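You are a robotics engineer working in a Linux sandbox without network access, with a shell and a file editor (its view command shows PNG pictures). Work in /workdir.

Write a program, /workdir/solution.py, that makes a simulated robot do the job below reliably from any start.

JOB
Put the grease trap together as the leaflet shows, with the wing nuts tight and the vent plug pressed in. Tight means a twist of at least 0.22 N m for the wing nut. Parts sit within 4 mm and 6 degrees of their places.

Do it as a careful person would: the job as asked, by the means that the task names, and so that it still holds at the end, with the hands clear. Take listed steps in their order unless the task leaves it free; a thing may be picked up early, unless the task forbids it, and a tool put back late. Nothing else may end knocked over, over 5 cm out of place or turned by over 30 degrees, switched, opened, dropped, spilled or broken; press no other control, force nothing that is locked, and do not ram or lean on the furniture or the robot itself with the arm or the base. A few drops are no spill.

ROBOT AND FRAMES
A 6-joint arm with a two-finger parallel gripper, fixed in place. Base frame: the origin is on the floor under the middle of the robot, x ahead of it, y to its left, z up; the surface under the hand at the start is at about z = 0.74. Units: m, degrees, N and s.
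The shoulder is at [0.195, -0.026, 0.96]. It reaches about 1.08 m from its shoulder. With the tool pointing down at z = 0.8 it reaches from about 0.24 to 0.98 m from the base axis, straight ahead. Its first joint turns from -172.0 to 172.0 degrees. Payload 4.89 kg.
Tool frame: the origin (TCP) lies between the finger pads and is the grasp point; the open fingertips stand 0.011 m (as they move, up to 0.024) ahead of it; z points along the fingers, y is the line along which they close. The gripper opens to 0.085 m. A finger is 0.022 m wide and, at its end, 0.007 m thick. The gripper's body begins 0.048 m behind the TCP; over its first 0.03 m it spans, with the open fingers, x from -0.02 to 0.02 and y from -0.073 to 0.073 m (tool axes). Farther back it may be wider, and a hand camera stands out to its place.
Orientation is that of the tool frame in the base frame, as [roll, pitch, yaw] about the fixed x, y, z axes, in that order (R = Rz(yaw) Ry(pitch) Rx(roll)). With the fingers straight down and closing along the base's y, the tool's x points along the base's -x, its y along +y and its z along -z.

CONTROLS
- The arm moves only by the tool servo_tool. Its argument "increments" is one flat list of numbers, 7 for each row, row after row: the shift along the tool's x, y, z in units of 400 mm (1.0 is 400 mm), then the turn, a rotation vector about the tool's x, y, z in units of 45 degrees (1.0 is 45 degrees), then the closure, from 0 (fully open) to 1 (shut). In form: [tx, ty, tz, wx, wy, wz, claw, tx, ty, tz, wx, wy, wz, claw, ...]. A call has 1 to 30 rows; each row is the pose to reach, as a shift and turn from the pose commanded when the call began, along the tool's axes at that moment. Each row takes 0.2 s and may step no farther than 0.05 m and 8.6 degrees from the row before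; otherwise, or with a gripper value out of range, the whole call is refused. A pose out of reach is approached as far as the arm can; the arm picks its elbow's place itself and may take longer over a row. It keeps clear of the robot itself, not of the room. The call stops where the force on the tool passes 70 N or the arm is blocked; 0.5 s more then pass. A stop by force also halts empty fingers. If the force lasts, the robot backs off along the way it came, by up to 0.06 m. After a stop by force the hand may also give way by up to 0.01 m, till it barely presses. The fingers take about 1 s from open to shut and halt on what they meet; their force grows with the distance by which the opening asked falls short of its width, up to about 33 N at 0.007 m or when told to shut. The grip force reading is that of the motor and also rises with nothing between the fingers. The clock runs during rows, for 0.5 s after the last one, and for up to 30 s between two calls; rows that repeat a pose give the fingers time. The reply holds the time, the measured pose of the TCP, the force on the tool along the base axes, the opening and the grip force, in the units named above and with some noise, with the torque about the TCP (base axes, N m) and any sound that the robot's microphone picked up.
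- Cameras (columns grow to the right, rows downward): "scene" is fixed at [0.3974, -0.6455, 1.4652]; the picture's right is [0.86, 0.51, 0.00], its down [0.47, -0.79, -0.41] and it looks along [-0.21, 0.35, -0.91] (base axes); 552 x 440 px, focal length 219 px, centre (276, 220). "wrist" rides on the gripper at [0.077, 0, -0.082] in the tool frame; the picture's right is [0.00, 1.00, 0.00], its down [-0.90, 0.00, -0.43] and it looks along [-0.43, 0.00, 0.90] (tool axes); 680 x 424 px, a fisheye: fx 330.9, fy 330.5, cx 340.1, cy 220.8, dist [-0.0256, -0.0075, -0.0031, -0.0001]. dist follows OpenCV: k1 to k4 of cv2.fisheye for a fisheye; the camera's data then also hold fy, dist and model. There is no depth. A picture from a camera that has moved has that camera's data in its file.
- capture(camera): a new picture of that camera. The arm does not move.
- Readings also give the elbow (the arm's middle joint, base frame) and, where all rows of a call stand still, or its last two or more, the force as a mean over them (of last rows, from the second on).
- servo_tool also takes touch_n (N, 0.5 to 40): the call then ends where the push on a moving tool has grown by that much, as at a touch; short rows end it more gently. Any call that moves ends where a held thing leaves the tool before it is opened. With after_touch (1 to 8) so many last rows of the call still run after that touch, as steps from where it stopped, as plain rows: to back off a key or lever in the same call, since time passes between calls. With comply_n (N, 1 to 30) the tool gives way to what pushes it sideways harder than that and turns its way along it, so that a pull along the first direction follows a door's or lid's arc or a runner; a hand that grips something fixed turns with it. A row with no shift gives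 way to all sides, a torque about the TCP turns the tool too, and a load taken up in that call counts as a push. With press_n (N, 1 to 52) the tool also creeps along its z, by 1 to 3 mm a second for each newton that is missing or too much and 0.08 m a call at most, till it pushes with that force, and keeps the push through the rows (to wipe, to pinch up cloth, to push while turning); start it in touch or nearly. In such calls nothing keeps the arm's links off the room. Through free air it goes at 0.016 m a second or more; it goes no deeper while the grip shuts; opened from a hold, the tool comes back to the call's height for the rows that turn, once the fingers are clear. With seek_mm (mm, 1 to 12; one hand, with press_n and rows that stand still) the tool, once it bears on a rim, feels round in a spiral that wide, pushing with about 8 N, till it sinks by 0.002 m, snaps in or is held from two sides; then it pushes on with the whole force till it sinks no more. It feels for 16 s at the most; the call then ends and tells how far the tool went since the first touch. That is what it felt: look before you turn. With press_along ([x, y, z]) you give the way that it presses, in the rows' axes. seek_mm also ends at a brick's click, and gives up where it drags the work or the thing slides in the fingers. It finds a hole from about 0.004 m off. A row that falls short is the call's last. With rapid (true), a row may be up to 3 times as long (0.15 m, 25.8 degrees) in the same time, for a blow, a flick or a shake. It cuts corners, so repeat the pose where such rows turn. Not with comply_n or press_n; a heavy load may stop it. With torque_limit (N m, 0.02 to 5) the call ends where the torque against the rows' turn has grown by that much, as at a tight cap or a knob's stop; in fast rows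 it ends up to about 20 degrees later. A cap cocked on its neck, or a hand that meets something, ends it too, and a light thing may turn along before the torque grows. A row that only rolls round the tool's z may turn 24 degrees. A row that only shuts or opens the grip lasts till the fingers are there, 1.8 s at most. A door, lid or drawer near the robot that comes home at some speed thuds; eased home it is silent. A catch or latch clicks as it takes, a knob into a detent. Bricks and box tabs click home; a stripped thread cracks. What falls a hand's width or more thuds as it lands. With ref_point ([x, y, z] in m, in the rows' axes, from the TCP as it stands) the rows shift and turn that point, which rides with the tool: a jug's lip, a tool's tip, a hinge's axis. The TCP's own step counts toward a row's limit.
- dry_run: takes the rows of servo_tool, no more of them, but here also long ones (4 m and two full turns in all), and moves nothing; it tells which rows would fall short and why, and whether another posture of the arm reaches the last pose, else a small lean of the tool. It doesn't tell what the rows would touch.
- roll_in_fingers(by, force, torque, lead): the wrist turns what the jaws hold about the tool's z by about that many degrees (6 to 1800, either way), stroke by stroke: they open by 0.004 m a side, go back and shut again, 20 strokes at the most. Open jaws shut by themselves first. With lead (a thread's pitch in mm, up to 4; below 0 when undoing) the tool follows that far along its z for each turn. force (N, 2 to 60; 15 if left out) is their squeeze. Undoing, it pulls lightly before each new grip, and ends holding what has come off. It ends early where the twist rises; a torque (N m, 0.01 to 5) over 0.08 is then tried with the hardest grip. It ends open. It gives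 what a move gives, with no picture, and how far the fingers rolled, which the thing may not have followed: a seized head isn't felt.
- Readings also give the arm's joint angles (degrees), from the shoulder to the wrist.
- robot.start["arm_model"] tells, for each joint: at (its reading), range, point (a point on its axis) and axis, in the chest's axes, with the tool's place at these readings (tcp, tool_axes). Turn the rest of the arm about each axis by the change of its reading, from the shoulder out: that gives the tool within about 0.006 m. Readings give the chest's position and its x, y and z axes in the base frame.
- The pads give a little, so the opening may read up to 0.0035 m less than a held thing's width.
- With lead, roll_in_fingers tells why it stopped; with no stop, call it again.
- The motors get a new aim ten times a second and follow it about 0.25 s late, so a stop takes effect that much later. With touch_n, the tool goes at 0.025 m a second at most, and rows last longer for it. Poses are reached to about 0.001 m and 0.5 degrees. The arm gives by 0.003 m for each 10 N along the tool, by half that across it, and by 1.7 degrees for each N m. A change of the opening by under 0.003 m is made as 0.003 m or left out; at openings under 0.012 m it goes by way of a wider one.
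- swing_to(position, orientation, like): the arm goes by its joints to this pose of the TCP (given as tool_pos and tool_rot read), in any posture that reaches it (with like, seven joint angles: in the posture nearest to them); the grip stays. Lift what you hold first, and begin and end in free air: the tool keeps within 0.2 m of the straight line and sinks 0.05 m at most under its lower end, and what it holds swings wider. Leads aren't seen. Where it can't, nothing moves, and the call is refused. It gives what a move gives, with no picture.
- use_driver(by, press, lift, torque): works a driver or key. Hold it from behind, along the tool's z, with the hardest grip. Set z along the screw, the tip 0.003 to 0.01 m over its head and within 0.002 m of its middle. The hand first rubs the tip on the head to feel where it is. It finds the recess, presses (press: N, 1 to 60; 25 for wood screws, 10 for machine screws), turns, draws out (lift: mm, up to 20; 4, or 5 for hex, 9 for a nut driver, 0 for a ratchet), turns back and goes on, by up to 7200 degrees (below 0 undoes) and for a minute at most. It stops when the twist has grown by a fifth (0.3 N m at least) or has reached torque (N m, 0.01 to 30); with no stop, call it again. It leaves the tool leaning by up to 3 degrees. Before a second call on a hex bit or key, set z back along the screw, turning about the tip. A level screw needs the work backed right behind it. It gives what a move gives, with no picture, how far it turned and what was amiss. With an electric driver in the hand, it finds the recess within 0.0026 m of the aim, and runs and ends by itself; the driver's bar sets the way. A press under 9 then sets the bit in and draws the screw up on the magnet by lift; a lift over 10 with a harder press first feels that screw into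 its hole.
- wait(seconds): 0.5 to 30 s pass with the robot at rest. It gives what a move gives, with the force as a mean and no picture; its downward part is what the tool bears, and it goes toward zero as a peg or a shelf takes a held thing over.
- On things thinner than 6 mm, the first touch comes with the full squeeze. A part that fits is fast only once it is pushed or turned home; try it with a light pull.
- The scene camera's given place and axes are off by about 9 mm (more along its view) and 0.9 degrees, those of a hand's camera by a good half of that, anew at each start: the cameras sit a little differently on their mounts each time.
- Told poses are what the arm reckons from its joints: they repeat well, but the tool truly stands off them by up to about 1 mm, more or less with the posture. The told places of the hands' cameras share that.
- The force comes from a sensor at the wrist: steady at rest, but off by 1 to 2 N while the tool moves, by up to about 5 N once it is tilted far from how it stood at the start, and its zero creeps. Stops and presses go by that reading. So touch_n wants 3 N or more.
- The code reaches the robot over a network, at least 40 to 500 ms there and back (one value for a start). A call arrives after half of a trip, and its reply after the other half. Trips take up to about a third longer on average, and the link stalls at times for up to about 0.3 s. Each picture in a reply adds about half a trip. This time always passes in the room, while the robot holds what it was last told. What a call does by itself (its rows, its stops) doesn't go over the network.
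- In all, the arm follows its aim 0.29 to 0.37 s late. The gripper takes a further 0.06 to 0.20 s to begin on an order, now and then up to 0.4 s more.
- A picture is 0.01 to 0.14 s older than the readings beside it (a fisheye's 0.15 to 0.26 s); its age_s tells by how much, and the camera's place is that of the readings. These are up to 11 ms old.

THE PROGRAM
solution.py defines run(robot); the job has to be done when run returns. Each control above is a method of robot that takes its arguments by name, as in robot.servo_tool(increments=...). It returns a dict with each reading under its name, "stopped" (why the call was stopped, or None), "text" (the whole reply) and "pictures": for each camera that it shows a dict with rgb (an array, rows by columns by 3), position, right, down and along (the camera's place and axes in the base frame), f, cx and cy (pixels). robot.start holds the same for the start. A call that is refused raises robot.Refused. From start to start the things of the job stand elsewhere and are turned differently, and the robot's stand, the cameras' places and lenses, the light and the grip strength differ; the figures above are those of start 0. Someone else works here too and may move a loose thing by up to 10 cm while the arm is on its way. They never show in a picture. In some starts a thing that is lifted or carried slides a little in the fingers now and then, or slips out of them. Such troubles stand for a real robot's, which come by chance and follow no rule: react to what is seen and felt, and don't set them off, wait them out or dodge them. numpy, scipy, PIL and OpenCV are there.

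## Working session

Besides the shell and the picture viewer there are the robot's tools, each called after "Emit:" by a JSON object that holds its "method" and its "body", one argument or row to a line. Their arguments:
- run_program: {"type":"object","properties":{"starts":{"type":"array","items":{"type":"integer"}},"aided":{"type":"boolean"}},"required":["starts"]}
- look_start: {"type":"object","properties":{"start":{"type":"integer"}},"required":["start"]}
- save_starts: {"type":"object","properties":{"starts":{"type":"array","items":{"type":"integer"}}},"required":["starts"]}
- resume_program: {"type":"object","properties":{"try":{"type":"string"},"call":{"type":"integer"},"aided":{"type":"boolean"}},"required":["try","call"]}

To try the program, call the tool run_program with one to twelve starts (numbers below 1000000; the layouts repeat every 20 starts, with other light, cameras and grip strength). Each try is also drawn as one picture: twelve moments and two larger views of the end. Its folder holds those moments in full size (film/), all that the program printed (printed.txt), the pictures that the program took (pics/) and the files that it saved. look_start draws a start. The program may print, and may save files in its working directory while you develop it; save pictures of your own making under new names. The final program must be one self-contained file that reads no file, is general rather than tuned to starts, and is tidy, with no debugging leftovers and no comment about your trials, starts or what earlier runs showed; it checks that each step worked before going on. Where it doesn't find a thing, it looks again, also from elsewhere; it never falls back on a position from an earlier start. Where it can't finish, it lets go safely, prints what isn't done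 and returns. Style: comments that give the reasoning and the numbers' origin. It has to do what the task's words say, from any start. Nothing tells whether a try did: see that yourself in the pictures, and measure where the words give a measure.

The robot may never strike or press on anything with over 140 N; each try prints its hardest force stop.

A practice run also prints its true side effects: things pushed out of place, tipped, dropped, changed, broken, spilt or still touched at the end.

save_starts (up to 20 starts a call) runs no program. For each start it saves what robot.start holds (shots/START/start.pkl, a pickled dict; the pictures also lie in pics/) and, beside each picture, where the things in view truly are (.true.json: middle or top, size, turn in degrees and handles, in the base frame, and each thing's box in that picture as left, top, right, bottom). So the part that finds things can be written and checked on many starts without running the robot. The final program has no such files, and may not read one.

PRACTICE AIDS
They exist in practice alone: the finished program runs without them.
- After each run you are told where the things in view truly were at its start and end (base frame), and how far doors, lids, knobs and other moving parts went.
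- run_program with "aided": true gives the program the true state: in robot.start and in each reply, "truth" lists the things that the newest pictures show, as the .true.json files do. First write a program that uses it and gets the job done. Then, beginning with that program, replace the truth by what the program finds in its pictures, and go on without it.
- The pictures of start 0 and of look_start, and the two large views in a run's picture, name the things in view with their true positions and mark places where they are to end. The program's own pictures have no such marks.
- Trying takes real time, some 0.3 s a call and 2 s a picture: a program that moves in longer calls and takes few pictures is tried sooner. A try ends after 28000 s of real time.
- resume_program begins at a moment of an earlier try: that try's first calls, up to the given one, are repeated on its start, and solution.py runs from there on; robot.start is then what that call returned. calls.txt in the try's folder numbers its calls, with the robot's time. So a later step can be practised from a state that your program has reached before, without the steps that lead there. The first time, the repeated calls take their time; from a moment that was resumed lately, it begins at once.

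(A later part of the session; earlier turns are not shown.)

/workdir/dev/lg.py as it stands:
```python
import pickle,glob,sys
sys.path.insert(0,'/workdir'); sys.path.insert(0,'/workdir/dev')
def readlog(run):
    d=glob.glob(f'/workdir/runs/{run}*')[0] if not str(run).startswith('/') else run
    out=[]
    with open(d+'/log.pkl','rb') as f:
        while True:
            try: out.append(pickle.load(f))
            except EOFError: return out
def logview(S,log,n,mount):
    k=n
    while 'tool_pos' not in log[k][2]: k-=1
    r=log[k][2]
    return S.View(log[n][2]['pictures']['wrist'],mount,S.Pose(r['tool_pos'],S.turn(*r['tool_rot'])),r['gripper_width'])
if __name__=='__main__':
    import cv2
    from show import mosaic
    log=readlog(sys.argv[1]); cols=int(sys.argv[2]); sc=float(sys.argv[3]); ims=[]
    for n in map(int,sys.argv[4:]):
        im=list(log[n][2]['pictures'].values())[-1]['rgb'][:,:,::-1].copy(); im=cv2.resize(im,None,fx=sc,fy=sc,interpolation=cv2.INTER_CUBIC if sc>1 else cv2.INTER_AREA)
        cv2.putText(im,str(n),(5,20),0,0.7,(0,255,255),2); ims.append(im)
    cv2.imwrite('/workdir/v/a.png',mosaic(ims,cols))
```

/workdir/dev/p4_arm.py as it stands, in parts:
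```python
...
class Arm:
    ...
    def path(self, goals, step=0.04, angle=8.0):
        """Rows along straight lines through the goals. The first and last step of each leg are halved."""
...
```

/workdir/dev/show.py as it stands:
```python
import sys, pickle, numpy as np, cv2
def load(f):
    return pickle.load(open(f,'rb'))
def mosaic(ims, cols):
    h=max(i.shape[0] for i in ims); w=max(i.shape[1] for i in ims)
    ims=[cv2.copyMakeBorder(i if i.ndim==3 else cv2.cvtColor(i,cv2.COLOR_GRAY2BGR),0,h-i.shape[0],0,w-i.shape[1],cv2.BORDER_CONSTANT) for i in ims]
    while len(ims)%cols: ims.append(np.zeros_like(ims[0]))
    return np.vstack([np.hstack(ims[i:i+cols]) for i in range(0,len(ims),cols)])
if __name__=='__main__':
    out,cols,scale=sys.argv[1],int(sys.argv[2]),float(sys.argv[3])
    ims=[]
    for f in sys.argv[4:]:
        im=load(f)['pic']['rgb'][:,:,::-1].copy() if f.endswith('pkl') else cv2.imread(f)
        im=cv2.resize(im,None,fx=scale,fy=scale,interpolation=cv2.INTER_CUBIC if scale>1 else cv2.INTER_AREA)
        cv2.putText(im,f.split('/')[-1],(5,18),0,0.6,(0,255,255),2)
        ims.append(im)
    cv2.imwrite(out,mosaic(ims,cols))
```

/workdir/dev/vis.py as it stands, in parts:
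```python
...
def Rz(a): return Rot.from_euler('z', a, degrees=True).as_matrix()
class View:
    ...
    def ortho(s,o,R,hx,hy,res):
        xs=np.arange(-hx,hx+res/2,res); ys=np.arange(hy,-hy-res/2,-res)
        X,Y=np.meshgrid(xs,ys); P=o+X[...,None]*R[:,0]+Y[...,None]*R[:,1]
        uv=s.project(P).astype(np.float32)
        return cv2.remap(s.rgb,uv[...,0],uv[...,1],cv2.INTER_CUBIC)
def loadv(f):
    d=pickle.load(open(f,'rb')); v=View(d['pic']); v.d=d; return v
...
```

```bash
cd /workdir; ls runs/003_start10 | head -50; ls v; cat dev/vis.py | sed -n 1,87p
```

```text
calls.txt
film
film.png
leaf0.pkl
leaf1.pkl
leaf2.pkl
leaf3.pkl
leaf4.pkl
leaf5.pkl
leaf6.pkl
leaf7.pkl
leaf8.pkl
part0.pkl
part1.pkl
part2.pkl
part3.pkl
part4.pkl
part5.pkl
part6.pkl
part7.pkl
pics
printed.txt
solution.py
tank0.pkl
tank1.pkl
tank2.pkl
tank3.pkl
tank4.pkl
tank5.pkl
a.png
b.png
c.png
sc0.png
sc1.png
sc2.png
sc3.png
import numpy as np, cv2, pickle
from scipy.spatial.transform import Rotation as Rot
from scipy.optimize import least_squares
from scipy.ndimage import map_coordinates
from show import mosaic
def Rz(a): return Rot.from_euler('z', a, degrees=True).as_matrix()
class View:
    def __init__(s, pic):
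        s.pic=pic; s.rgb=pic['rgb']; s.t0=np.array(pic['position'],float)
        M=np.stack([pic['right'],pic['down'],pic['along']],1); U,_,Vt=np.linalg.svd(M); s.R0=U@Vt
        s.fish=pic.get('model')=='fisheye'
        s.g=cv2.GaussianBlur(s.rgb.astype(np.float32).mean(2),(0,0),0.6)
        s.cal=np.zeros(7)
    def pose(s,cal=None):
        cal=s.cal if cal is None else cal
        return s.t0+s.R0@cal[:3], s.R0@Rot.from_rotvec(cal[3:6]).as_matrix()
    def project(s,P,cal=None):
        cal=s.cal if cal is None else cal
        t,R=s.pose(cal); Q=(np.asarray(P,float)-t)@R; p=s.pic
        if s.fish:
            r=np.hypot(Q[...,0],Q[...,1])+1e-12; th=np.arctan2(r,Q[...,2]); k=p['dist']; t2=th*th
            sc=th*(1+t2*(k[0]+t2*(k[1]+t2*(k[2]+t2*k[3]))))/r*(1+cal[6])
        else: sc=1/np.maximum(Q[...,2],1e-6)
        off=cal[7:9] if len(cal)>7 else (0,0)
        return np.stack([p['f']*Q[...,0]*sc+p['cx']+off[0]-0.5,p.get('fy',p['f'])*Q[...,1]*sc+p['cy']+off[1]-0.5],-1)
    def ortho(s,o,R,hx,hy,res):
        xs=np.arange(-hx,hx+res/2,res); ys=np.arange(hy,-hy-res/2,-res)
        X,Y=np.meshgrid(xs,ys); P=o+X[...,None]*R[:,0]+Y[...,None]*R[:,1]
        uv=s.project(P).astype(np.float32)
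        return cv2.remap(s.rgb,uv[...,0],uv[...,1],cv2.INTER_CUBIC)
def loadv(f):
    d=pickle.load(open(f,'rb')); v=View(d['pic']); v.d=d; return v
def grid(im,hx,hy,res,step=0.01):
    im=im[:,:,::-1].copy(); H,W=im.shape[:2]
    for x in np.arange(-np.floor(hx/step)*step,hx,step):
        u=int(round((x+hx)/res)); cv2.line(im,(u,0),(u,8),(0,255,255),1); cv2.putText(im,'%d'%round(x*1000),(u-10,20),0,0.33,(0,255,255),1)
    for y in np.arange(-np.floor(hy/step)*step,hy,step):
        v=int(round((hy-y)/res)); cv2.line(im,(0,v),(8,v),(0,255,255),1); cv2.putText(im,'%d'%round(y*1000),(10,v+4),0,0.33,(0,255,255),1)
    for x in np.arange(-np.floor(hx/step)*step,hx,step):
        for y in np.arange(-np.floor(hy/step)*step,hy,step):
            cv2.circle(im,(int(round((x+hx)/res)),int(round((hy-y)/res))),1,(0,0,255),-1)
    return im

def finger_mask(w=0.085):
    m=np.zeros((424,680),np.uint8)
    L=np.array([(190,258),(224,258),(234,310),(208,392),(215,424),(30,424),(70,335),(135,325),(150,300)])
    cv2.fillPoly(m,[L],1); Rr=L.copy(); Rr[:,0]=680-Rr[:,0]; cv2.fillPoly(m,[Rr],1)
    Y,X=np.mgrid[:424,:680]; m[np.hypot(X-340,Y-221)>325]=1
    m[:3]=1;m[-3:]=1
    return cv2.dilate(m,np.ones((7,7),np.uint8))>0
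FM=finger_mask()
def seg(a,b,step=0.004,trim=0.002):
    a=np.array(a,float);b=np.array(b,float);L=np.linalg.norm(b-a);t=(b-a)/L
    n=step if isinstance(step,int) else max(2,int(L/step))
    s=np.linspace(trim,L-trim,n); return a+s[:,None]*t, np.tile(t,(n,1))
def cat(*l): return np.vstack([x[0] for x in l]),np.vstack([x[1] for x in l])
def rect(hx,hy,z,nx=50,ny=26,cx=0,cy=0,trim=0.003):
    c=[(cx+hx,cy-hy,z),(cx+hx,cy+hy,z),(cx-hx,cy+hy,z),(cx-hx,cy-hy,z)]
    return cat(*[seg(c[i],c[(i+1)%4],ny if i%2==0 else nx,trim) for i in range(4)])
def circ(cx,cy,r,z,n=36):
    a=np.arange(n)*2*np.pi/n
    return np.stack([cx+r*np.cos(a),cy+r*np.sin(a),np.full(n,z)],1),np.stack([-np.sin(a),np.cos(a),0*a],1)
def find_edges(v,P,T,pol,rng,cal=None,img=None,minc=3,mask=FM):
    """normal n points to the outside of a counter-clockwise outline seen from above; pol=+1: brighter outside"""
    img=v.g if img is None else img
    uv=v.project(P,cal); t=v.project(P+T*1e-4,cal)-uv; t/=np.linalg.norm(t,axis=1)[:,None]+1e-12
    n=np.stack([-t[:,1],t[:,0]],1)
    s=np.arange(-rng-1,rng+1.01,0.5)
    pr=0
    for a in(-1,0,1):
        q=uv[:,None]+s[None,:,None]*n[:,None]+a*t[:,None]
        pr=pr+map_coordinates(img,[q[...,1],q[...,0]],order=1,mode='nearest')/3
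    g=pr[:,2:]-pr[:,:-2]; s=s[1:-1]
    pol=np.broadcast_to(pol,len(P))
    g=np.where(pol[:,None]==0,np.abs(g),g*pol[:,None])
    k=np.argmax(g[:,1:-1]*(1-0.3*(s[1:-1]/(rng+1))**2),1)+1; i=np.arange(len(P))
    a,b,c=g[i,k-1],g[i,k],g[i,k+1]
    off=s[k]+0.25*(a-c)/np.minimum(a-2*b+c,-1e-6)
    q=uv+off[:,None]*n
    ui=np.clip(np.round(q).astype(int),0,[679,423])
    ok=(b>minc)&(b>=a)&(b>=c)&~mask[ui[:,1],ui[:,0]]&(np.abs(q-ui).max(1)<1)
    return q,n,ok,b
def draw(v,P,cal=None,sc=2,col=(0,0,255),im=None):
    if im is None: im=cv2.resize(v.rgb[:,:,::-1],None,fx=sc,fy=sc,interpolation=cv2.INTER_CUBIC)
    for u in v.project(P,cal):
        cv2.circle(im,(int(round(((u[0]+.5)*sc-.5)*16)),int(round(((u[1]+.5)*sc-.5)*16))),12,col,-1,cv2.LINE_AA,4)
    return im
```

```bash
cd /workdir; python3 - <<'EOF'
import sys; sys.path.insert(0,'dev')
from vis import *
best=None
# leaflet plane from truth: centre (0.897,-0.055,0.873), yaw -94, depth 0.193, height 0.265
c=np.array([0.897,-0.055,0.873]); ex=Rz(-94)@[1,0,0]; back=Rz(-4)@[1,0,0]; up=back*0.193+np.array([0,0,0.265]); up/=np.linalg.norm(up)
R=np.stack([ex,up,np.cross(ex,up)],1)
ims=[]
for k in (0,1,2,3):
    v=loadv(f'runs/003_start10/leaf{k}.pkl'); print(k,v.t0)
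    ims.append(v.ortho(c,R,0.23,0.18,0.0005)[:,:,::-1])
cv2.imwrite('v/a.png',mosaic(ims,2))
EOF
```

```text
0 [ 0.6616 -0.0373  1.089 ]
1 [0.7927 0.0663 1.0559]
2 [ 0.7925 -0.0443  1.0561]
3 [ 0.7872 -0.155   1.0552]
```

View /workdir/v/a.png

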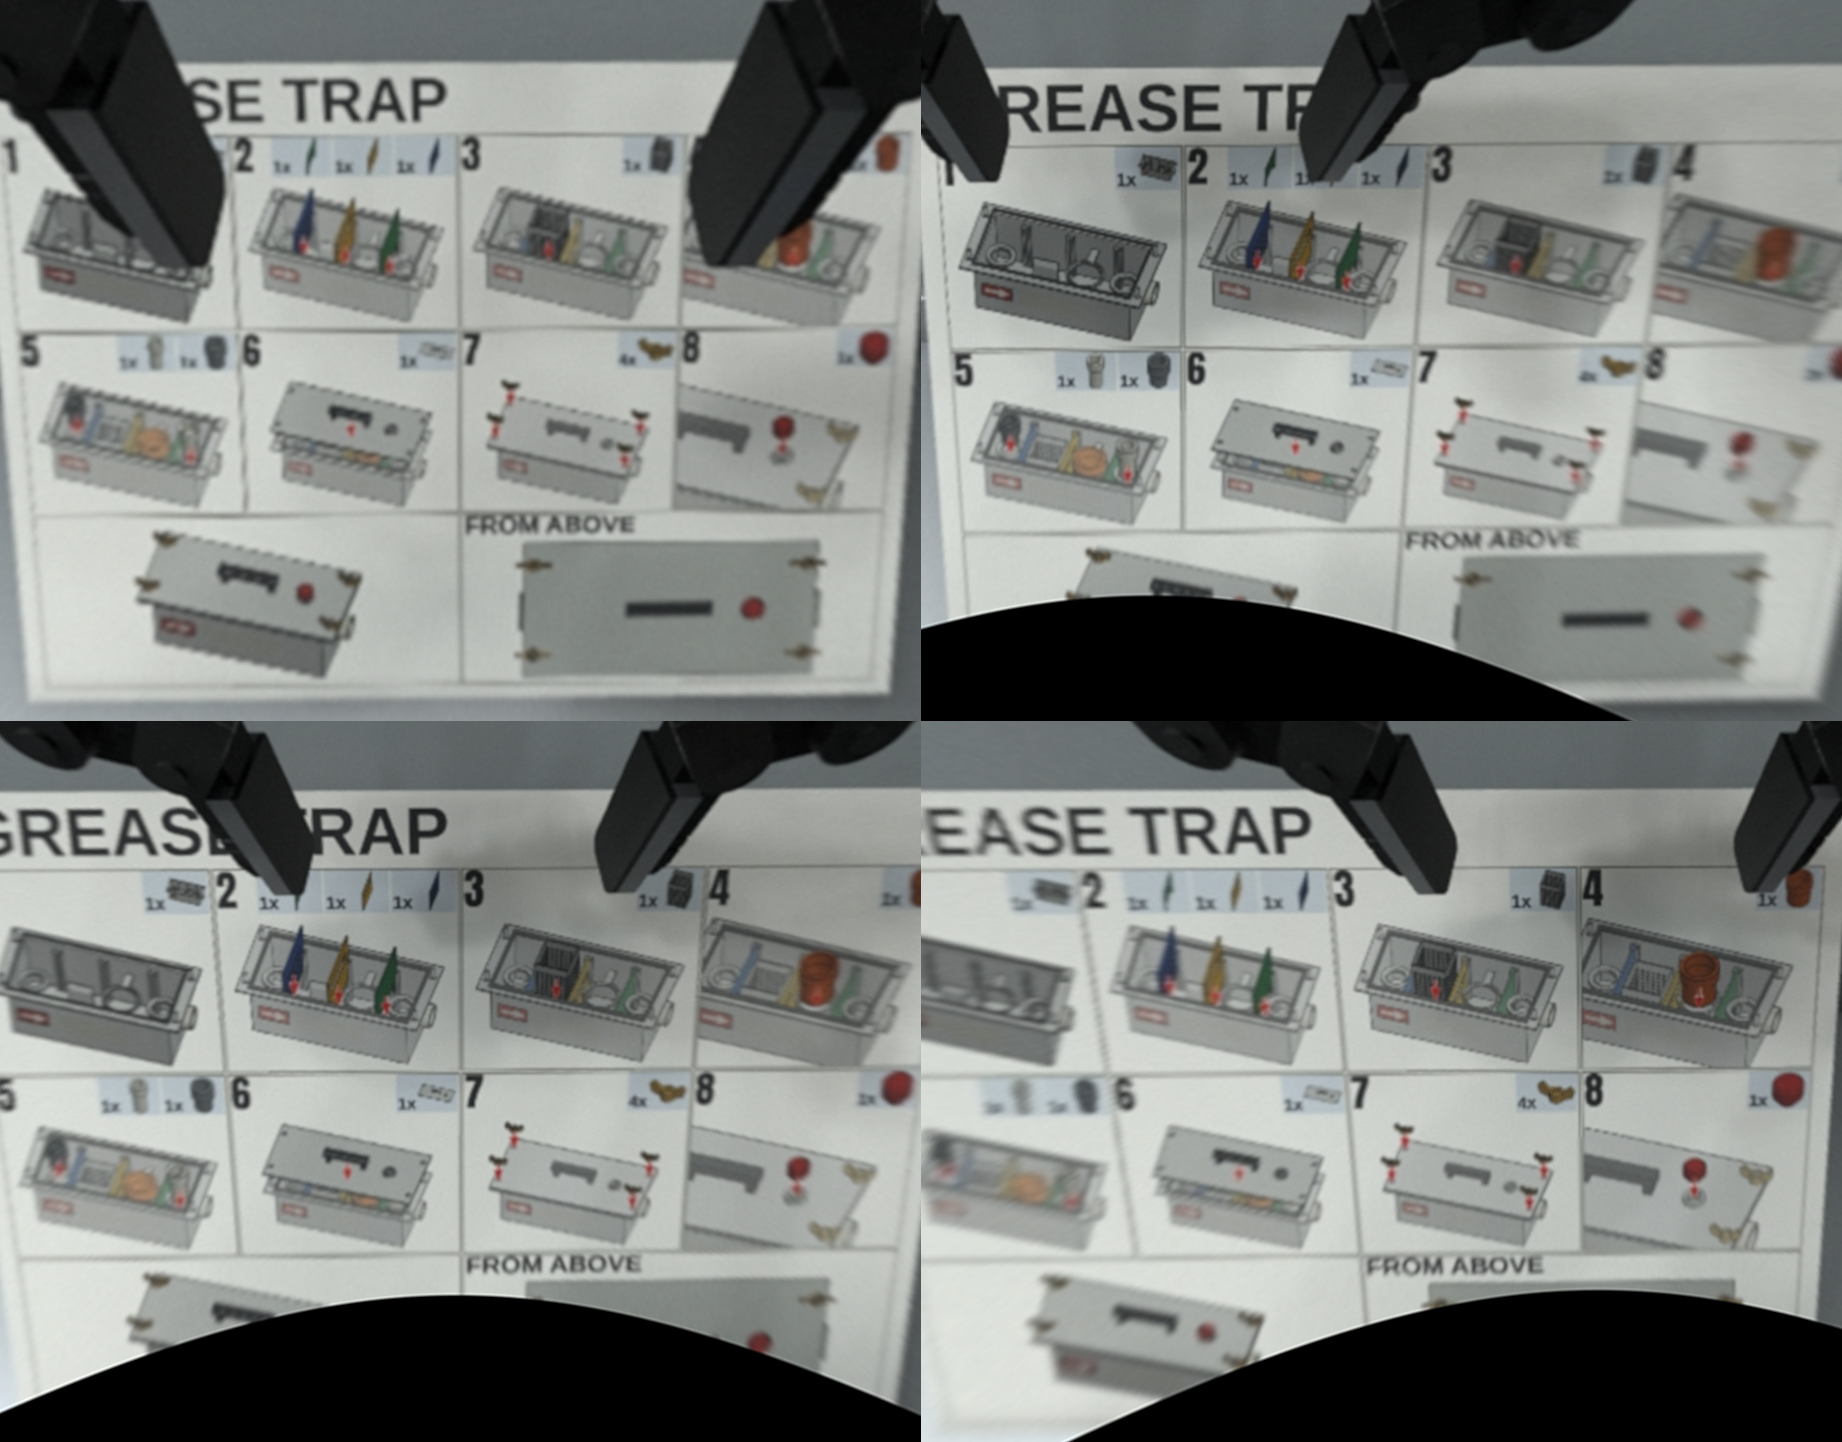

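```bash
cd /workdir; grep -n "capture\|^#" runs/005_start10/calls.log | cut -c1-90 | sed -n 1,75p | tr '\n' ';'
```

```text
2:2 capture {'camera': 'wrist'} ;4:4 capture {'camera': 'wrist'} ;6:6 capture {'camera': 'wrist'} ;8:8 capture {'camera': 'wrist'} ;9:# tank [556.2 6.8 852.7 | 0.00 0.00 8.46] 0.9711815561959655 [ 0.0002  0.0072  0.0053  0;11:10 capture {'camera': 'wrist'} ;13:12 capture {'camera': 'wrist'} ;14:# blue baffle [667.4 -230.9 837.8 | -0.00 0.02 7.43] 1.0 212;21:19 capture {'camera': 'wrist'} ;22:# held [0.1 -0.4 6.3 | 180.00 -0.02 90.07] [-0.2 -0.2 5.9 | -179.63 -0.01 90.18] 1.0 93;24:21 capture {'camera': 'wrist'} ;25:# tank [556.7 6.1 852.8 | 0.00 0.00 8.51] 0.9728260869565217 184;29:# seated [-74.8 -0.3 -9.0 | 0.10 0.02 -0.13];32:27 capture {'camera': 'wrist'} ;34:29 capture {'camera': 'wrist'} ;36:31 capture {'camera': 'wrist'} ;37:# yellow baffle [548.5 -246.8 837.6 | 0.00 -0.05 7.47] 1.0 212;43:37 capture {'camera': 'wrist'} ;44:# held [-0.0 0.2 6.8 | -179.80 -0.05 90.03] [-0.4 -0.3 6.2 | -179.52 0.01 90.13] 1.0 93;46:39 capture {'camera': 'wrist'} ;47:# tank [556.6 6.2 852.7 | 0.00 0.00 8.45] 0.9619565217391305 184;53:# seated [-2.7 0.4 -3.7 | 0.10 -0.05 -0.09];56:47 capture {'camera': 'wrist'} ;58:49 capture {'camera': 'wrist'} ;60:51 capture {'camera': 'wrist'} ;61:# green baffle [607.9 -238.6 838.3 | 0.00 -0.18 7.51] 1.0 276;70:60 capture {'camera': 'wrist'} ;71:# held [0.7 -0.1 6.6 | -179.70 0.28 90.09] [0.1 -0.4 6.3 | -179.37 0.10 90.13] 1.0 93;73:62 capture {'camera': 'wrist'} ;74:# tank [556.4 6.8 852.6 | 0.00 0.00 8.48] 0.9836956521739131 184;81:# seated [74.6 0.5 -0.5 | 0.30 -0.48 0.05];84:71 capture {'camera': 'wrist'} ;86:73 capture {'camera': 'wrist'} ;88:75 capture {'camera': 'wrist'} ;89:# strainer basket [460.8 -233.2 833.3 | 0.00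 0.00 -82.59] 0.9629629629629629 216;98:84 capture {'camera': 'wrist'} ;99:# held [-0.4 -0.5 4.7 | 179.80 -0.10 -179.71] [-0.8 -0.3 5.0 | -179.68 -0.86 -179.84] 0;101:86 capture {'camera': 'wrist'} ;102:# tank [556.7 6.8 852.6 | 0.00 0.00 8.36] 0.8623188405797102 138;109:# seated [-39.3 -0.5 -13.7 | -0.20 -0.20 -0.15];112:95 capture {'camera': 'wrist'} ;114:97 capture {'camera': 'wrist'} ;116:99 capture {'camera': 'wrist'} ;117:# skimming cup [474.8 -337.1 808.7 | 0.00 0.00 -82.00] 0.9573643410852714 258;124:106 capture {'camera': 'wrist'} ;125:# held [-0.2 -0.1 6.1 | -179.90 0.00 179.90] [-0.5 -0.4 7.1 | 179.94 0.03 179.90] 0.73;127:108 capture {'camera': 'wrist'} ;128:# tank [558.2 7.2 852.6 | 0.00 0.00 8.42] 0.74 100;135:# seated [35.9 -0.9 -13.0 | -0.10 0.40 -0.06];138:117 capture {'camera': 'wrist'} ;140:119 capture {'camera': 'wrist'} ;142:121 capture {'camera': 'wrist'} ;143:# inlet pipe [668.3 -351.4 798.1 | 0.00 0.00 -82.00] 0.9765625 128;152:130 capture {'camera': 'wrist'} ;153:# held [-0.2 -0.2 7.5 | 179.90 0.00 180.00] [-0.2 -0.4 7.3 | -179.63 -0.37 180.00] 0.7;155:132 capture {'camera': 'wrist'} ;156:# tank [556.6 6.2 852.6 | 0.00 0.00 8.41] 0.9859154929577465 71;163:# seated [-102.1 -0.8 -8.8 | -0.20 -0.30 0.04];166:141 capture {'camera': 'wrist'} ;168:143 capture {'camera': 'wrist'} ;170:145 capture {'camera': 'wrist'} ;171:# outlet pipe [584.1 -363.0 827.1 | 0.00 0.00 -82.00] 0.890625 128;177:151 capture {'camera': 'wrist'} ;178:# held [-0.1 -0.1 7.5 | -180.00 0.10 -179.90] [0.5 0.0 6.4 | -179.64 -0.05 -179.90] 0.;180:153 capture {'camera': 'wrist'} ;181:# tank [556.3 6.8 852.6 | 0.00 0.00 8.47] 0.897196261682243 107;188:# seated [101.7 -0.8 -9.5 | 0.10 0.00 0.14];191:162 capture {'camera': 'wrist'} ;193:164 capture {'camera': 'wrist'} ;194:# [{'name': 'grease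 trap tank', 'centre': [0.557, 0.006, 0.806], 'size': [0.304, 0.144;196:166 capture {'camera': 'wrist'} ;198:168 capture {'camera': 'wrist'} ;199:# lid [564.0 390.8 755.4 | 0.61 0.56 -9.15] 0.8823529411764706 391;202:171 capture {'camera': 'wrist'} ;207:176 capture {'camera': 'wrist'} ;
```

```bash
cd /workdir; python3 dev/lg.py 005 3 0.9 10 21 47 73 75 86 95 119 162 166 168 176
```

```text
(no output)
```

View /workdir/v/a.png

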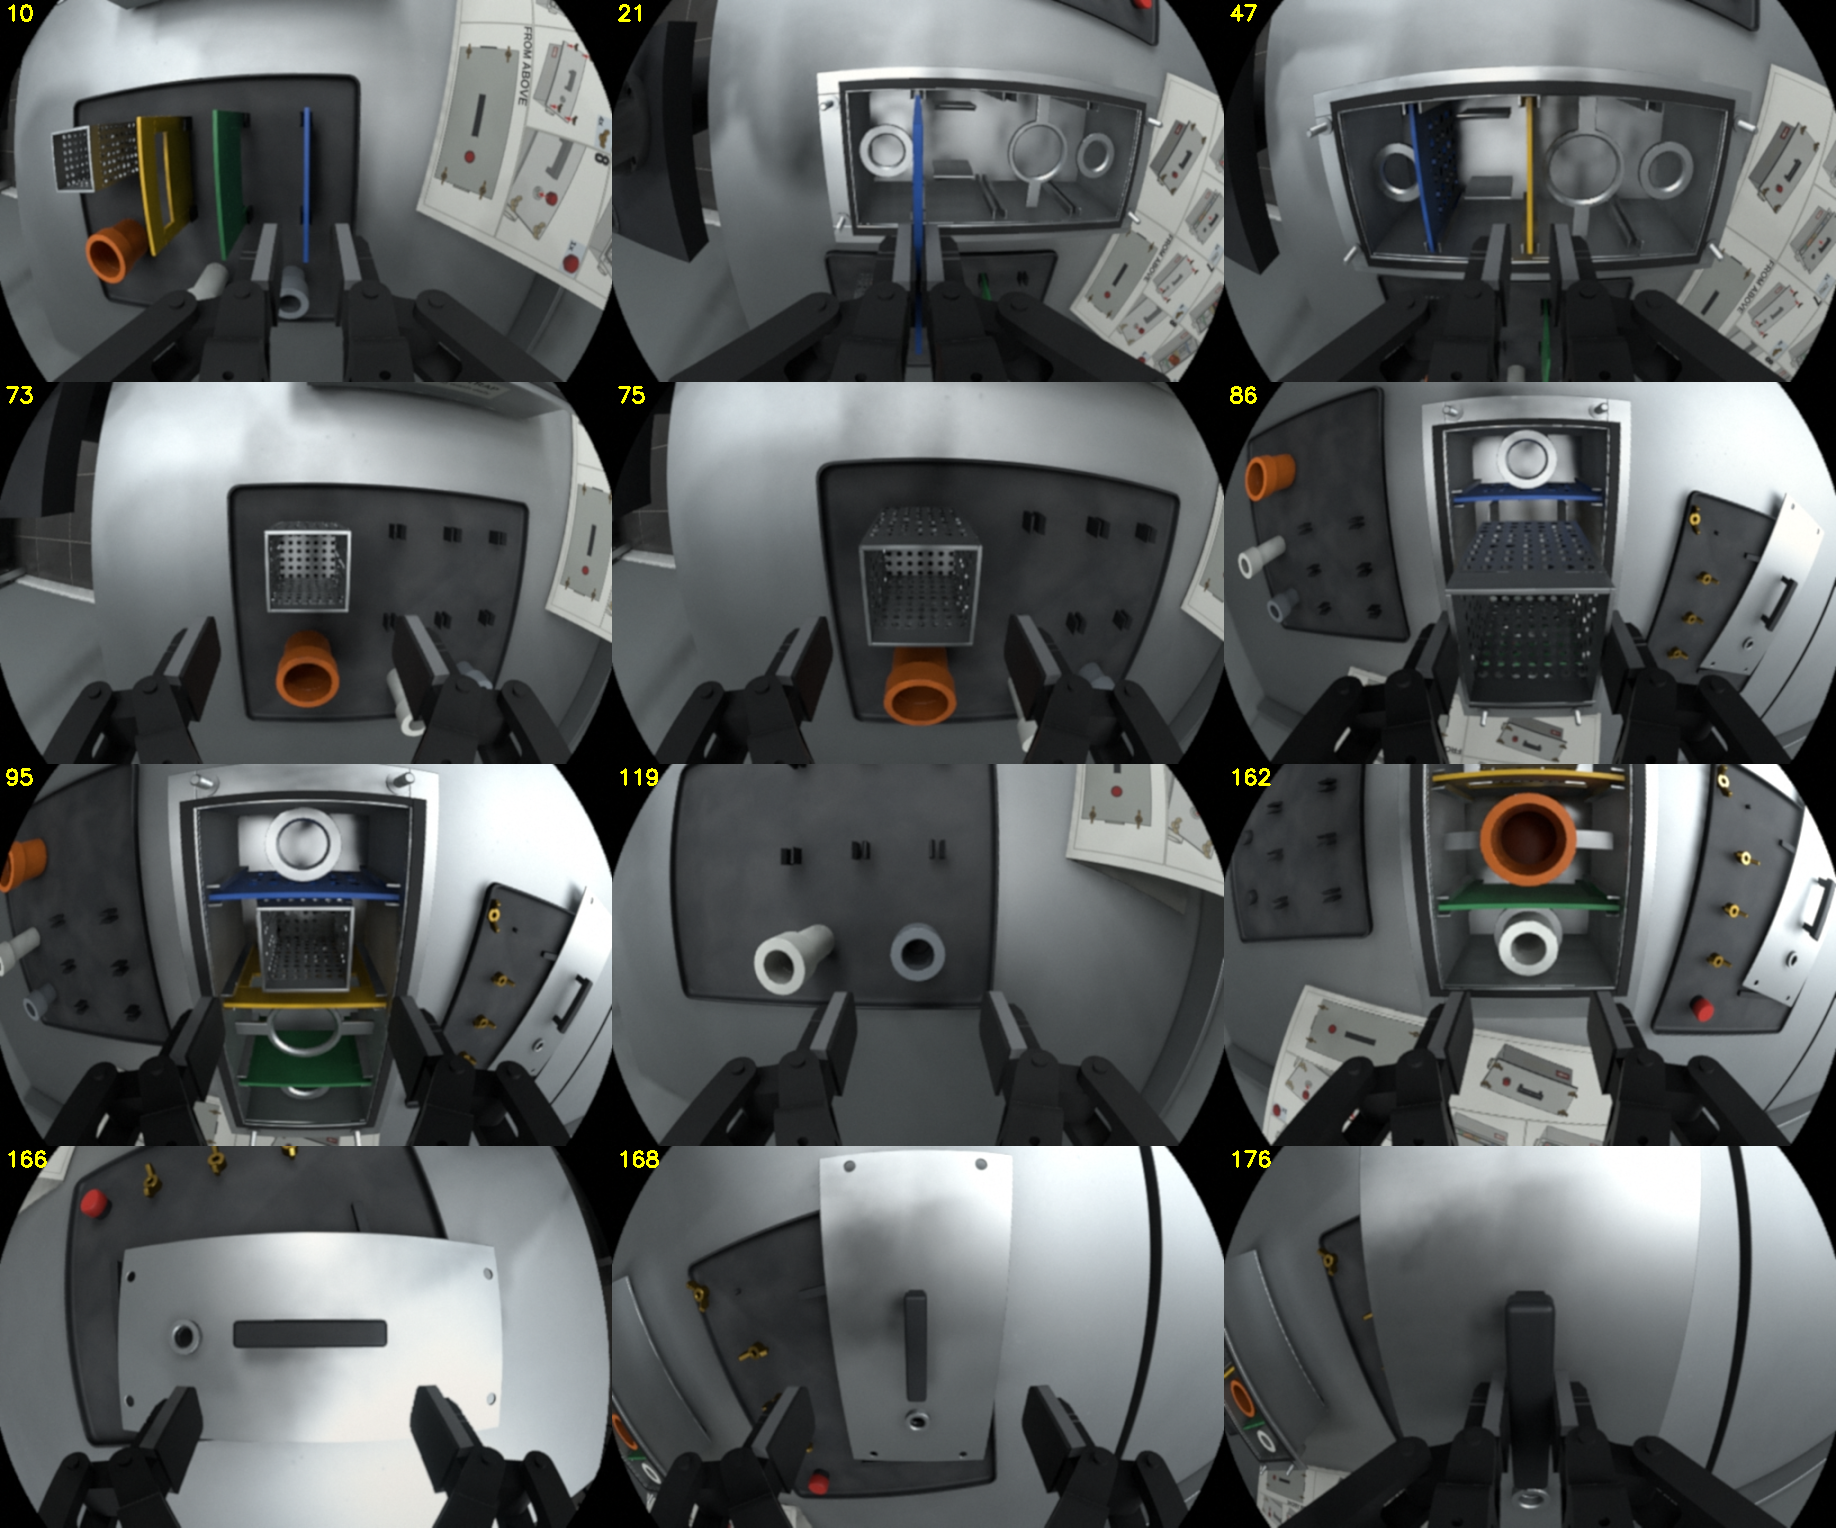

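```bash
cd /workdir; sed -n '23,31p;45,55p;72,83p;100,110p;203,222p' runs/005_start10/calls.log | cut -c1-200
```

```text
20 t36.8 r12  p[0.4826, -0.0046, 0.9856] [180.0, -0.1, 98.4] F[0.18, 0.26, -0.33] M[-0.01, 0.07, 0.01] w0.0027 g22.6 j62.5 
21 capture {'camera': 'wrist'} 
# tank [556.7 6.1 852.8 | 0.00 0.00 8.51] 0.9728260869565217 184
22 t38.5 r2  p[0.4827, -0.0045, 0.9474] [179.9, -0.1, 98.4] F[-0.2, 0.2, 0.0] M[-0.02, -0.04, 0.01] w0.0027 g22.8 j62.4 
23 t43.6 r4 {'touch_n': 6} p[0.4827, -0.0046, 0.85] [179.9, -0.1, 98.4] F[-0.3, 0.1, 1.4] M[-0.01, -0.04, 0.03] w0.0027 g23.2 j62.4 stopped in row 4: the force on the tool changed by as much as was as
24 t44.9 r0 {'seconds': 0.5} p[0.4827, -0.0046, 0.85] [180.0, -0.1, 98.4] F[-0.13, 0.25, 0.55] M[-0.05, 0.05, 0.01] w0.0027 g22.5 j62.5 
# seated [-74.8 -0.3 -9.0 | 0.10 0.02 -0.13]
25 t46.4 r2  p[0.4827, -0.0046, 0.85] [180.0, -0.1, 98.4] F[-0.13, 0.34, 0.38] M[-0.03, 0.0, 0.02] w0.0159 g0.1 j62.5 
26 t48.1 r4  p[0.4825, -0.0043, 0.9299] [180.0, -0.1, 98.4] F[0.0, 0.1, -0.9] M[-0.01, 0.01, -0.01] w0.0159 g0.0 j62.5 
38 t67.3 r11  p[0.5529, 0.0071, 0.986] [179.9, 0.1, 98.4] F[-0.06, 0.22, -0.61] M[0.02, 0.02, 0.0] w0.0027 g22.5 j66.6 
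39 capture {'camera': 'wrist'} 
# tank [556.6 6.2 852.7 | 0.00 0.00 8.45] 0.9619565217391305 184
40 t69.1 r2  p[0.5528, 0.0069, 0.9478] [179.8, 0.1, 98.4] F[-0.4, 0.4, 0.0] M[-0.04, -0.05, 0.03] w0.0027 g23.3 j66.6 
41 t70.4 r2  p[0.5528, 0.0059, 0.9475] [-179.6, 0.0, 98.4] F[-0.4, 0.8, -0.2] M[-0.11, -0.05, 0.02] w0.0027 g23.1 j66.6 
42 t71.7 r2  p[0.5529, 0.0068, 0.9484] [179.9, 0.1, 98.4] F[-0.2, 0.8, 0.1] M[-0.1, -0.02, 0.0] w0.0027 g22.8 j66.6 
43 t76.7 r4 {'touch_n': 6} p[0.5531, 0.0067, 0.8558] [179.8, 0.1, 98.4] F[-0.3, 0.3, 1.3] M[-0.01, -0.07, 0.01] w0.0027 g23.2 j66.6 stopped in row 4: the force on the tool changed by as much as was as
44 t77.9 r0 {'seconds': 0.5} p[0.5532, 0.0067, 0.8558] [179.9, 0.1, 98.4] F[-0.61, 0.21, 0.66] M[-0.01, -0.01, 0.01] w0.0027 g22.9 j66.6 
# seated [-2.7 0.4 -3.7 | 0.10 -0.05 -0.09]
45 t79.7 r2  p[0.5532, 0.0067, 0.8558] [179.9, 0.1, 98.4] F[-0.48, 0.09, 0.48] M[-0.02, -0.04, 0.01] w0.0159 g0.0 j66.6 
46 t81.4 r4  p[0.5535, 0.0066, 0.9359] [179.9, 0.1, 98.4] F[-0.2, 0.9, -0.2] M[-0.13, -0.02, -0.01] w0.0159 g0.0 j66.6 
61 t104.7 r11  p[0.6312, 0.0175, 0.9848] [-179.8, -0.1, 98.6] F[-0.09, 0.18, -0.15] M[0.1, -0.04, 0.01] w0.0027 g22.7 j69.6 
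62 capture {'camera': 'wrist'} 
# tank [556.4 6.8 852.6 | 0.00 0.00 8.48] 0.9836956521739131 184
63 t106.5 r2  p[0.6303, 0.0172, 0.9475] [-179.8, -0.1, 98.6] F[0.3, 0.0, 0.3] M[0.0, 0.06, 0.02] w0.0027 g22.7 j69.5 
64 t107.7 r2  p[0.6312, 0.0171, 0.9476] [-179.7, -0.1, 98.6] F[0.0, 0.8, 0.7] M[-0.12, 0.01, 0.01] w0.0027 g23.0 j69.6 
65 t109.0 r2  p[0.6302, 0.0172, 0.9476] [179.7, 0.0, 98.6] F[0.0, 0.5, 0.6] M[-0.05, 0.0, 0.0] w0.0027 g23.2 j69.5 
66 t110.3 r2  p[0.6302, 0.0172, 0.9476] [179.8, 0.0, 98.6] F[-0.2, 0.8, 0.1] M[-0.1, -0.03, 0.01] w0.0027 g22.3 j69.5 
67 t115.1 r4 {'touch_n': 6} p[0.6301, 0.0176, 0.8587] [179.7, 0.0, 98.6] F[0.2, 1.1, 1.2] M[-0.16, -0.03, 0.03] w0.0027 g22.7 j69.5 stopped in row 4: the force on the tool changed by as much as was as
68 t116.4 r0 {'seconds': 0.5} p[0.6301, 0.0175, 0.8588] [179.8, 0.0, 98.6] F[0.05, 0.54, 0.6] M[-0.15, 0.01, 0.0] w0.0027 g23.1 j69.5 
# seated [74.6 0.5 -0.5 | 0.30 -0.48 0.05]
69 t117.9 r2  p[0.6301, 0.0176, 0.8587] [179.8, 0.0, 98.1] F[-0.05, 0.66, 0.33] M[-0.07, -0.01, 0.02] w0.0159 g0.2 j70.0 
70 t119.6 r4  p[0.6308, 0.0175, 0.9388] [179.8, 0.0, 98.1] F[0.0, 0.8, -0.3] M[-0.11, 0.0, -0.01] w0.0159 g0.0 j70.1 
85 t144.2 r16  p[0.5181, 0.0015, 0.9746] [180.0, -0.2, -171.9] F[0.25, 0.34, -1.08] M[-0.04, -0.01, 0.01] w0.0559 g27.8 j-24.9 
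86 capture {'camera': 'wrist'} 
# tank [556.7 6.8 852.6 | 0.00 0.00 8.36] 0.8623188405797102 138
87 t146.3 r4  p[0.5176, 0.0015, 0.8946] [180.0, -0.2, -171.9] F[0.2, 0.2, -0.9] M[-0.03, 0.04, 0.02] w0.0559 g27.8 j-24.9 
88 t147.7 r2  p[0.5175, 0.0016, 0.8943] [180.0, -0.2, -171.3] F[0.2, 0.6, -0.8] M[-0.09, 0.04, 0.02] w0.0559 g27.7 j-25.5 
89 t149.1 r2  p[0.5173, 0.0014, 0.8939] [180.0, -0.2, -171.9] F[0.4, 0.2, -0.7] M[-0.03, 0.07, 0.02] w0.0559 g27.0 j-24.9 
90 t150.4 r2  p[0.5172, 0.0014, 0.8936] [-179.9, 0.3, -171.4] F[0.3, 0.8, -1.0] M[-0.11, 0.05, 0.01] w0.0559 g27.3 j-25.5 
91 t153.6 r3 {'touch_n': 6} p[0.517, 0.0009, 0.8438] [180.0, 0.3, -171.4] F[0.7, 0.7, 1.0] M[-0.06, 0.07, 0.01] w0.0559 g27.4 j-25.6 stopped in row 3: the force on the tool changed by as much as was a
92 t154.9 r0 {'seconds': 0.5} p[0.5169, 0.0009, 0.8438] [180.0, 0.3, -171.4] F[0.34, 0.78, 0.64] M[-0.09, 0.07, 0.01] w0.0559 g27.8 j-25.6 
# seated [-39.3 -0.5 -13.7 | -0.20 -0.20 -0.15]
93 t156.6 r2  p[0.5169, 0.0009, 0.8438] [180.0, 0.3, -171.4] F[0.01, 0.69, 0.22] M[-0.1, 0.02, 0.02] w0.0683 g0.1 j-25.6 
172 t290.1 r4 {'touch_n': 6} p[0.5644, 0.3906, 0.7921] [179.5, -0.7, 170.7] F[0.1, 0.4, 0.5] M[-0.07, 0.03, 0.02] w0.0348 g0.0 j34.6 
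173 t292.0 r2  p[0.5645, 0.3905, 0.791] [179.5, -0.7, 170.8] F[0.22, 0.18, 0.93] M[0.05, -0.08, 0.02] w0.0159 g27.8 j34.6 
174 t293.7 r4  p[0.5641, 0.3904, 0.811] [179.6, -0.7, 170.7] F[-0.1, 0.1, -4.2] M[-0.01, 0.0, -0.01] w0.0159 g27.4 j34.6 
175 t295.7 r6  p[0.5648, 0.3905, 0.941] [179.6, -0.7, 170.7] F[0.0, -0.2, -4.4] M[0.04, 0.03, -0.01] w0.0159 g28.1 j34.6 
176 capture {'camera': 'wrist'} 
# held [0.1 -0.1 35.6 | -179.89 0.14 179.95] [1.4 1.2 35.5 | -179.67 0.05 -179.83] 0.8656716417910447 67
177 t299.9 r14  p[0.5565, 0.0085, 0.9412] [-179.6, -0.4, -172.0] F[0.1, 0.1, -3.3] M[-0.03, 0.02, 0.02] w0.0159 g27.9 j-22.4 
178 capture {'camera': 'wrist'} 
# held [0.1 -0.1 35.6 | -179.89 0.14 179.95] [-0.0 1.3 35.5 | -179.62 -0.13 -179.84] 0.9393939393939394 66
179 t301.6 r2  p[0.5567, 0.0075, 0.9152] [-179.5, 0.2, -171.5] F[0.0, 0.2, -3.6] M[-0.03, 0.02, 0.02] w0.0159 g27.8 j-23.1 
180 t302.9 r2  p[0.5567, 0.0052, 0.9153] [-179.5, 0.2, -171.5] F[-0.2, 0.5, -3.3] M[-0.08, 0.0, 0.01] w0.0159 g28.4 j-23.3 
181 t304.2 r2  p[0.5559, 0.0054, 0.9151] [-179.5, 0.2, -171.5] F[0.6, 0.6, -3.4] M[-0.09, 0.11, 0.0] w0.0159 g27.5 j-23.3 
182 t305.5 r2  p[0.5559, 0.0063, 0.9149] [-179.6, -0.3, -171.5] F[0.3, 0.6, -3.1] M[-0.08, 0.07, 0.01] w0.0159 g28.1 j-23.2 
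# above [-0.5 0.7 26.7 | -0.02 0.43 -0.12]
183 t307.8 r1 {'touch_n': 8} p[0.5567, 0.0064, 0.8915] [-179.7, 0.0, -171.5] F[0.2, 0.9, -1.4] M[-0.03, 0.22, -0.03] w0.0159 g27.5 j-23.3 stopped in row 1: the force on the tool changed by as much as 
184 t309.0 r0 {'seconds': 0.5} p[0.5567, 0.0064, 0.8915] [-179.7, 0.0, -171.5] F[0.13, 0.56, -2.58] M[-0.03, 0.02, 0.01] w0.0159 g28.3 j-23.3 
# seated [0.5 0.7 3.3 | 0.08 0.13 -0.12]
185 t310.7 r2  p[0.5554, 0.0062, 0.8913] [-179.7, 0.0, -171.5] F[0.16, 0.69, -0.15] M[-0.1, 0.01, 0.01] w0.0351 g0.1 j-23.3 
186 t312.4 r4  p[0.556, 0.0064, 0.9518] [-179.7, 0.0, -171.5] F[-0.4, 0.6, 0.0] M[-0.08, -0.05, -0.01] w0.0351 g0.0 j-23.3 
187 t317.3 r16  p[0.5508, 0.0389, 0.9463] [179.9, -24.9, -80.8] F[-0.1, 0.8, 0.8] M[-0.05, 0.01, 0.04] w0.0853 g0.1 j-99.3 
```

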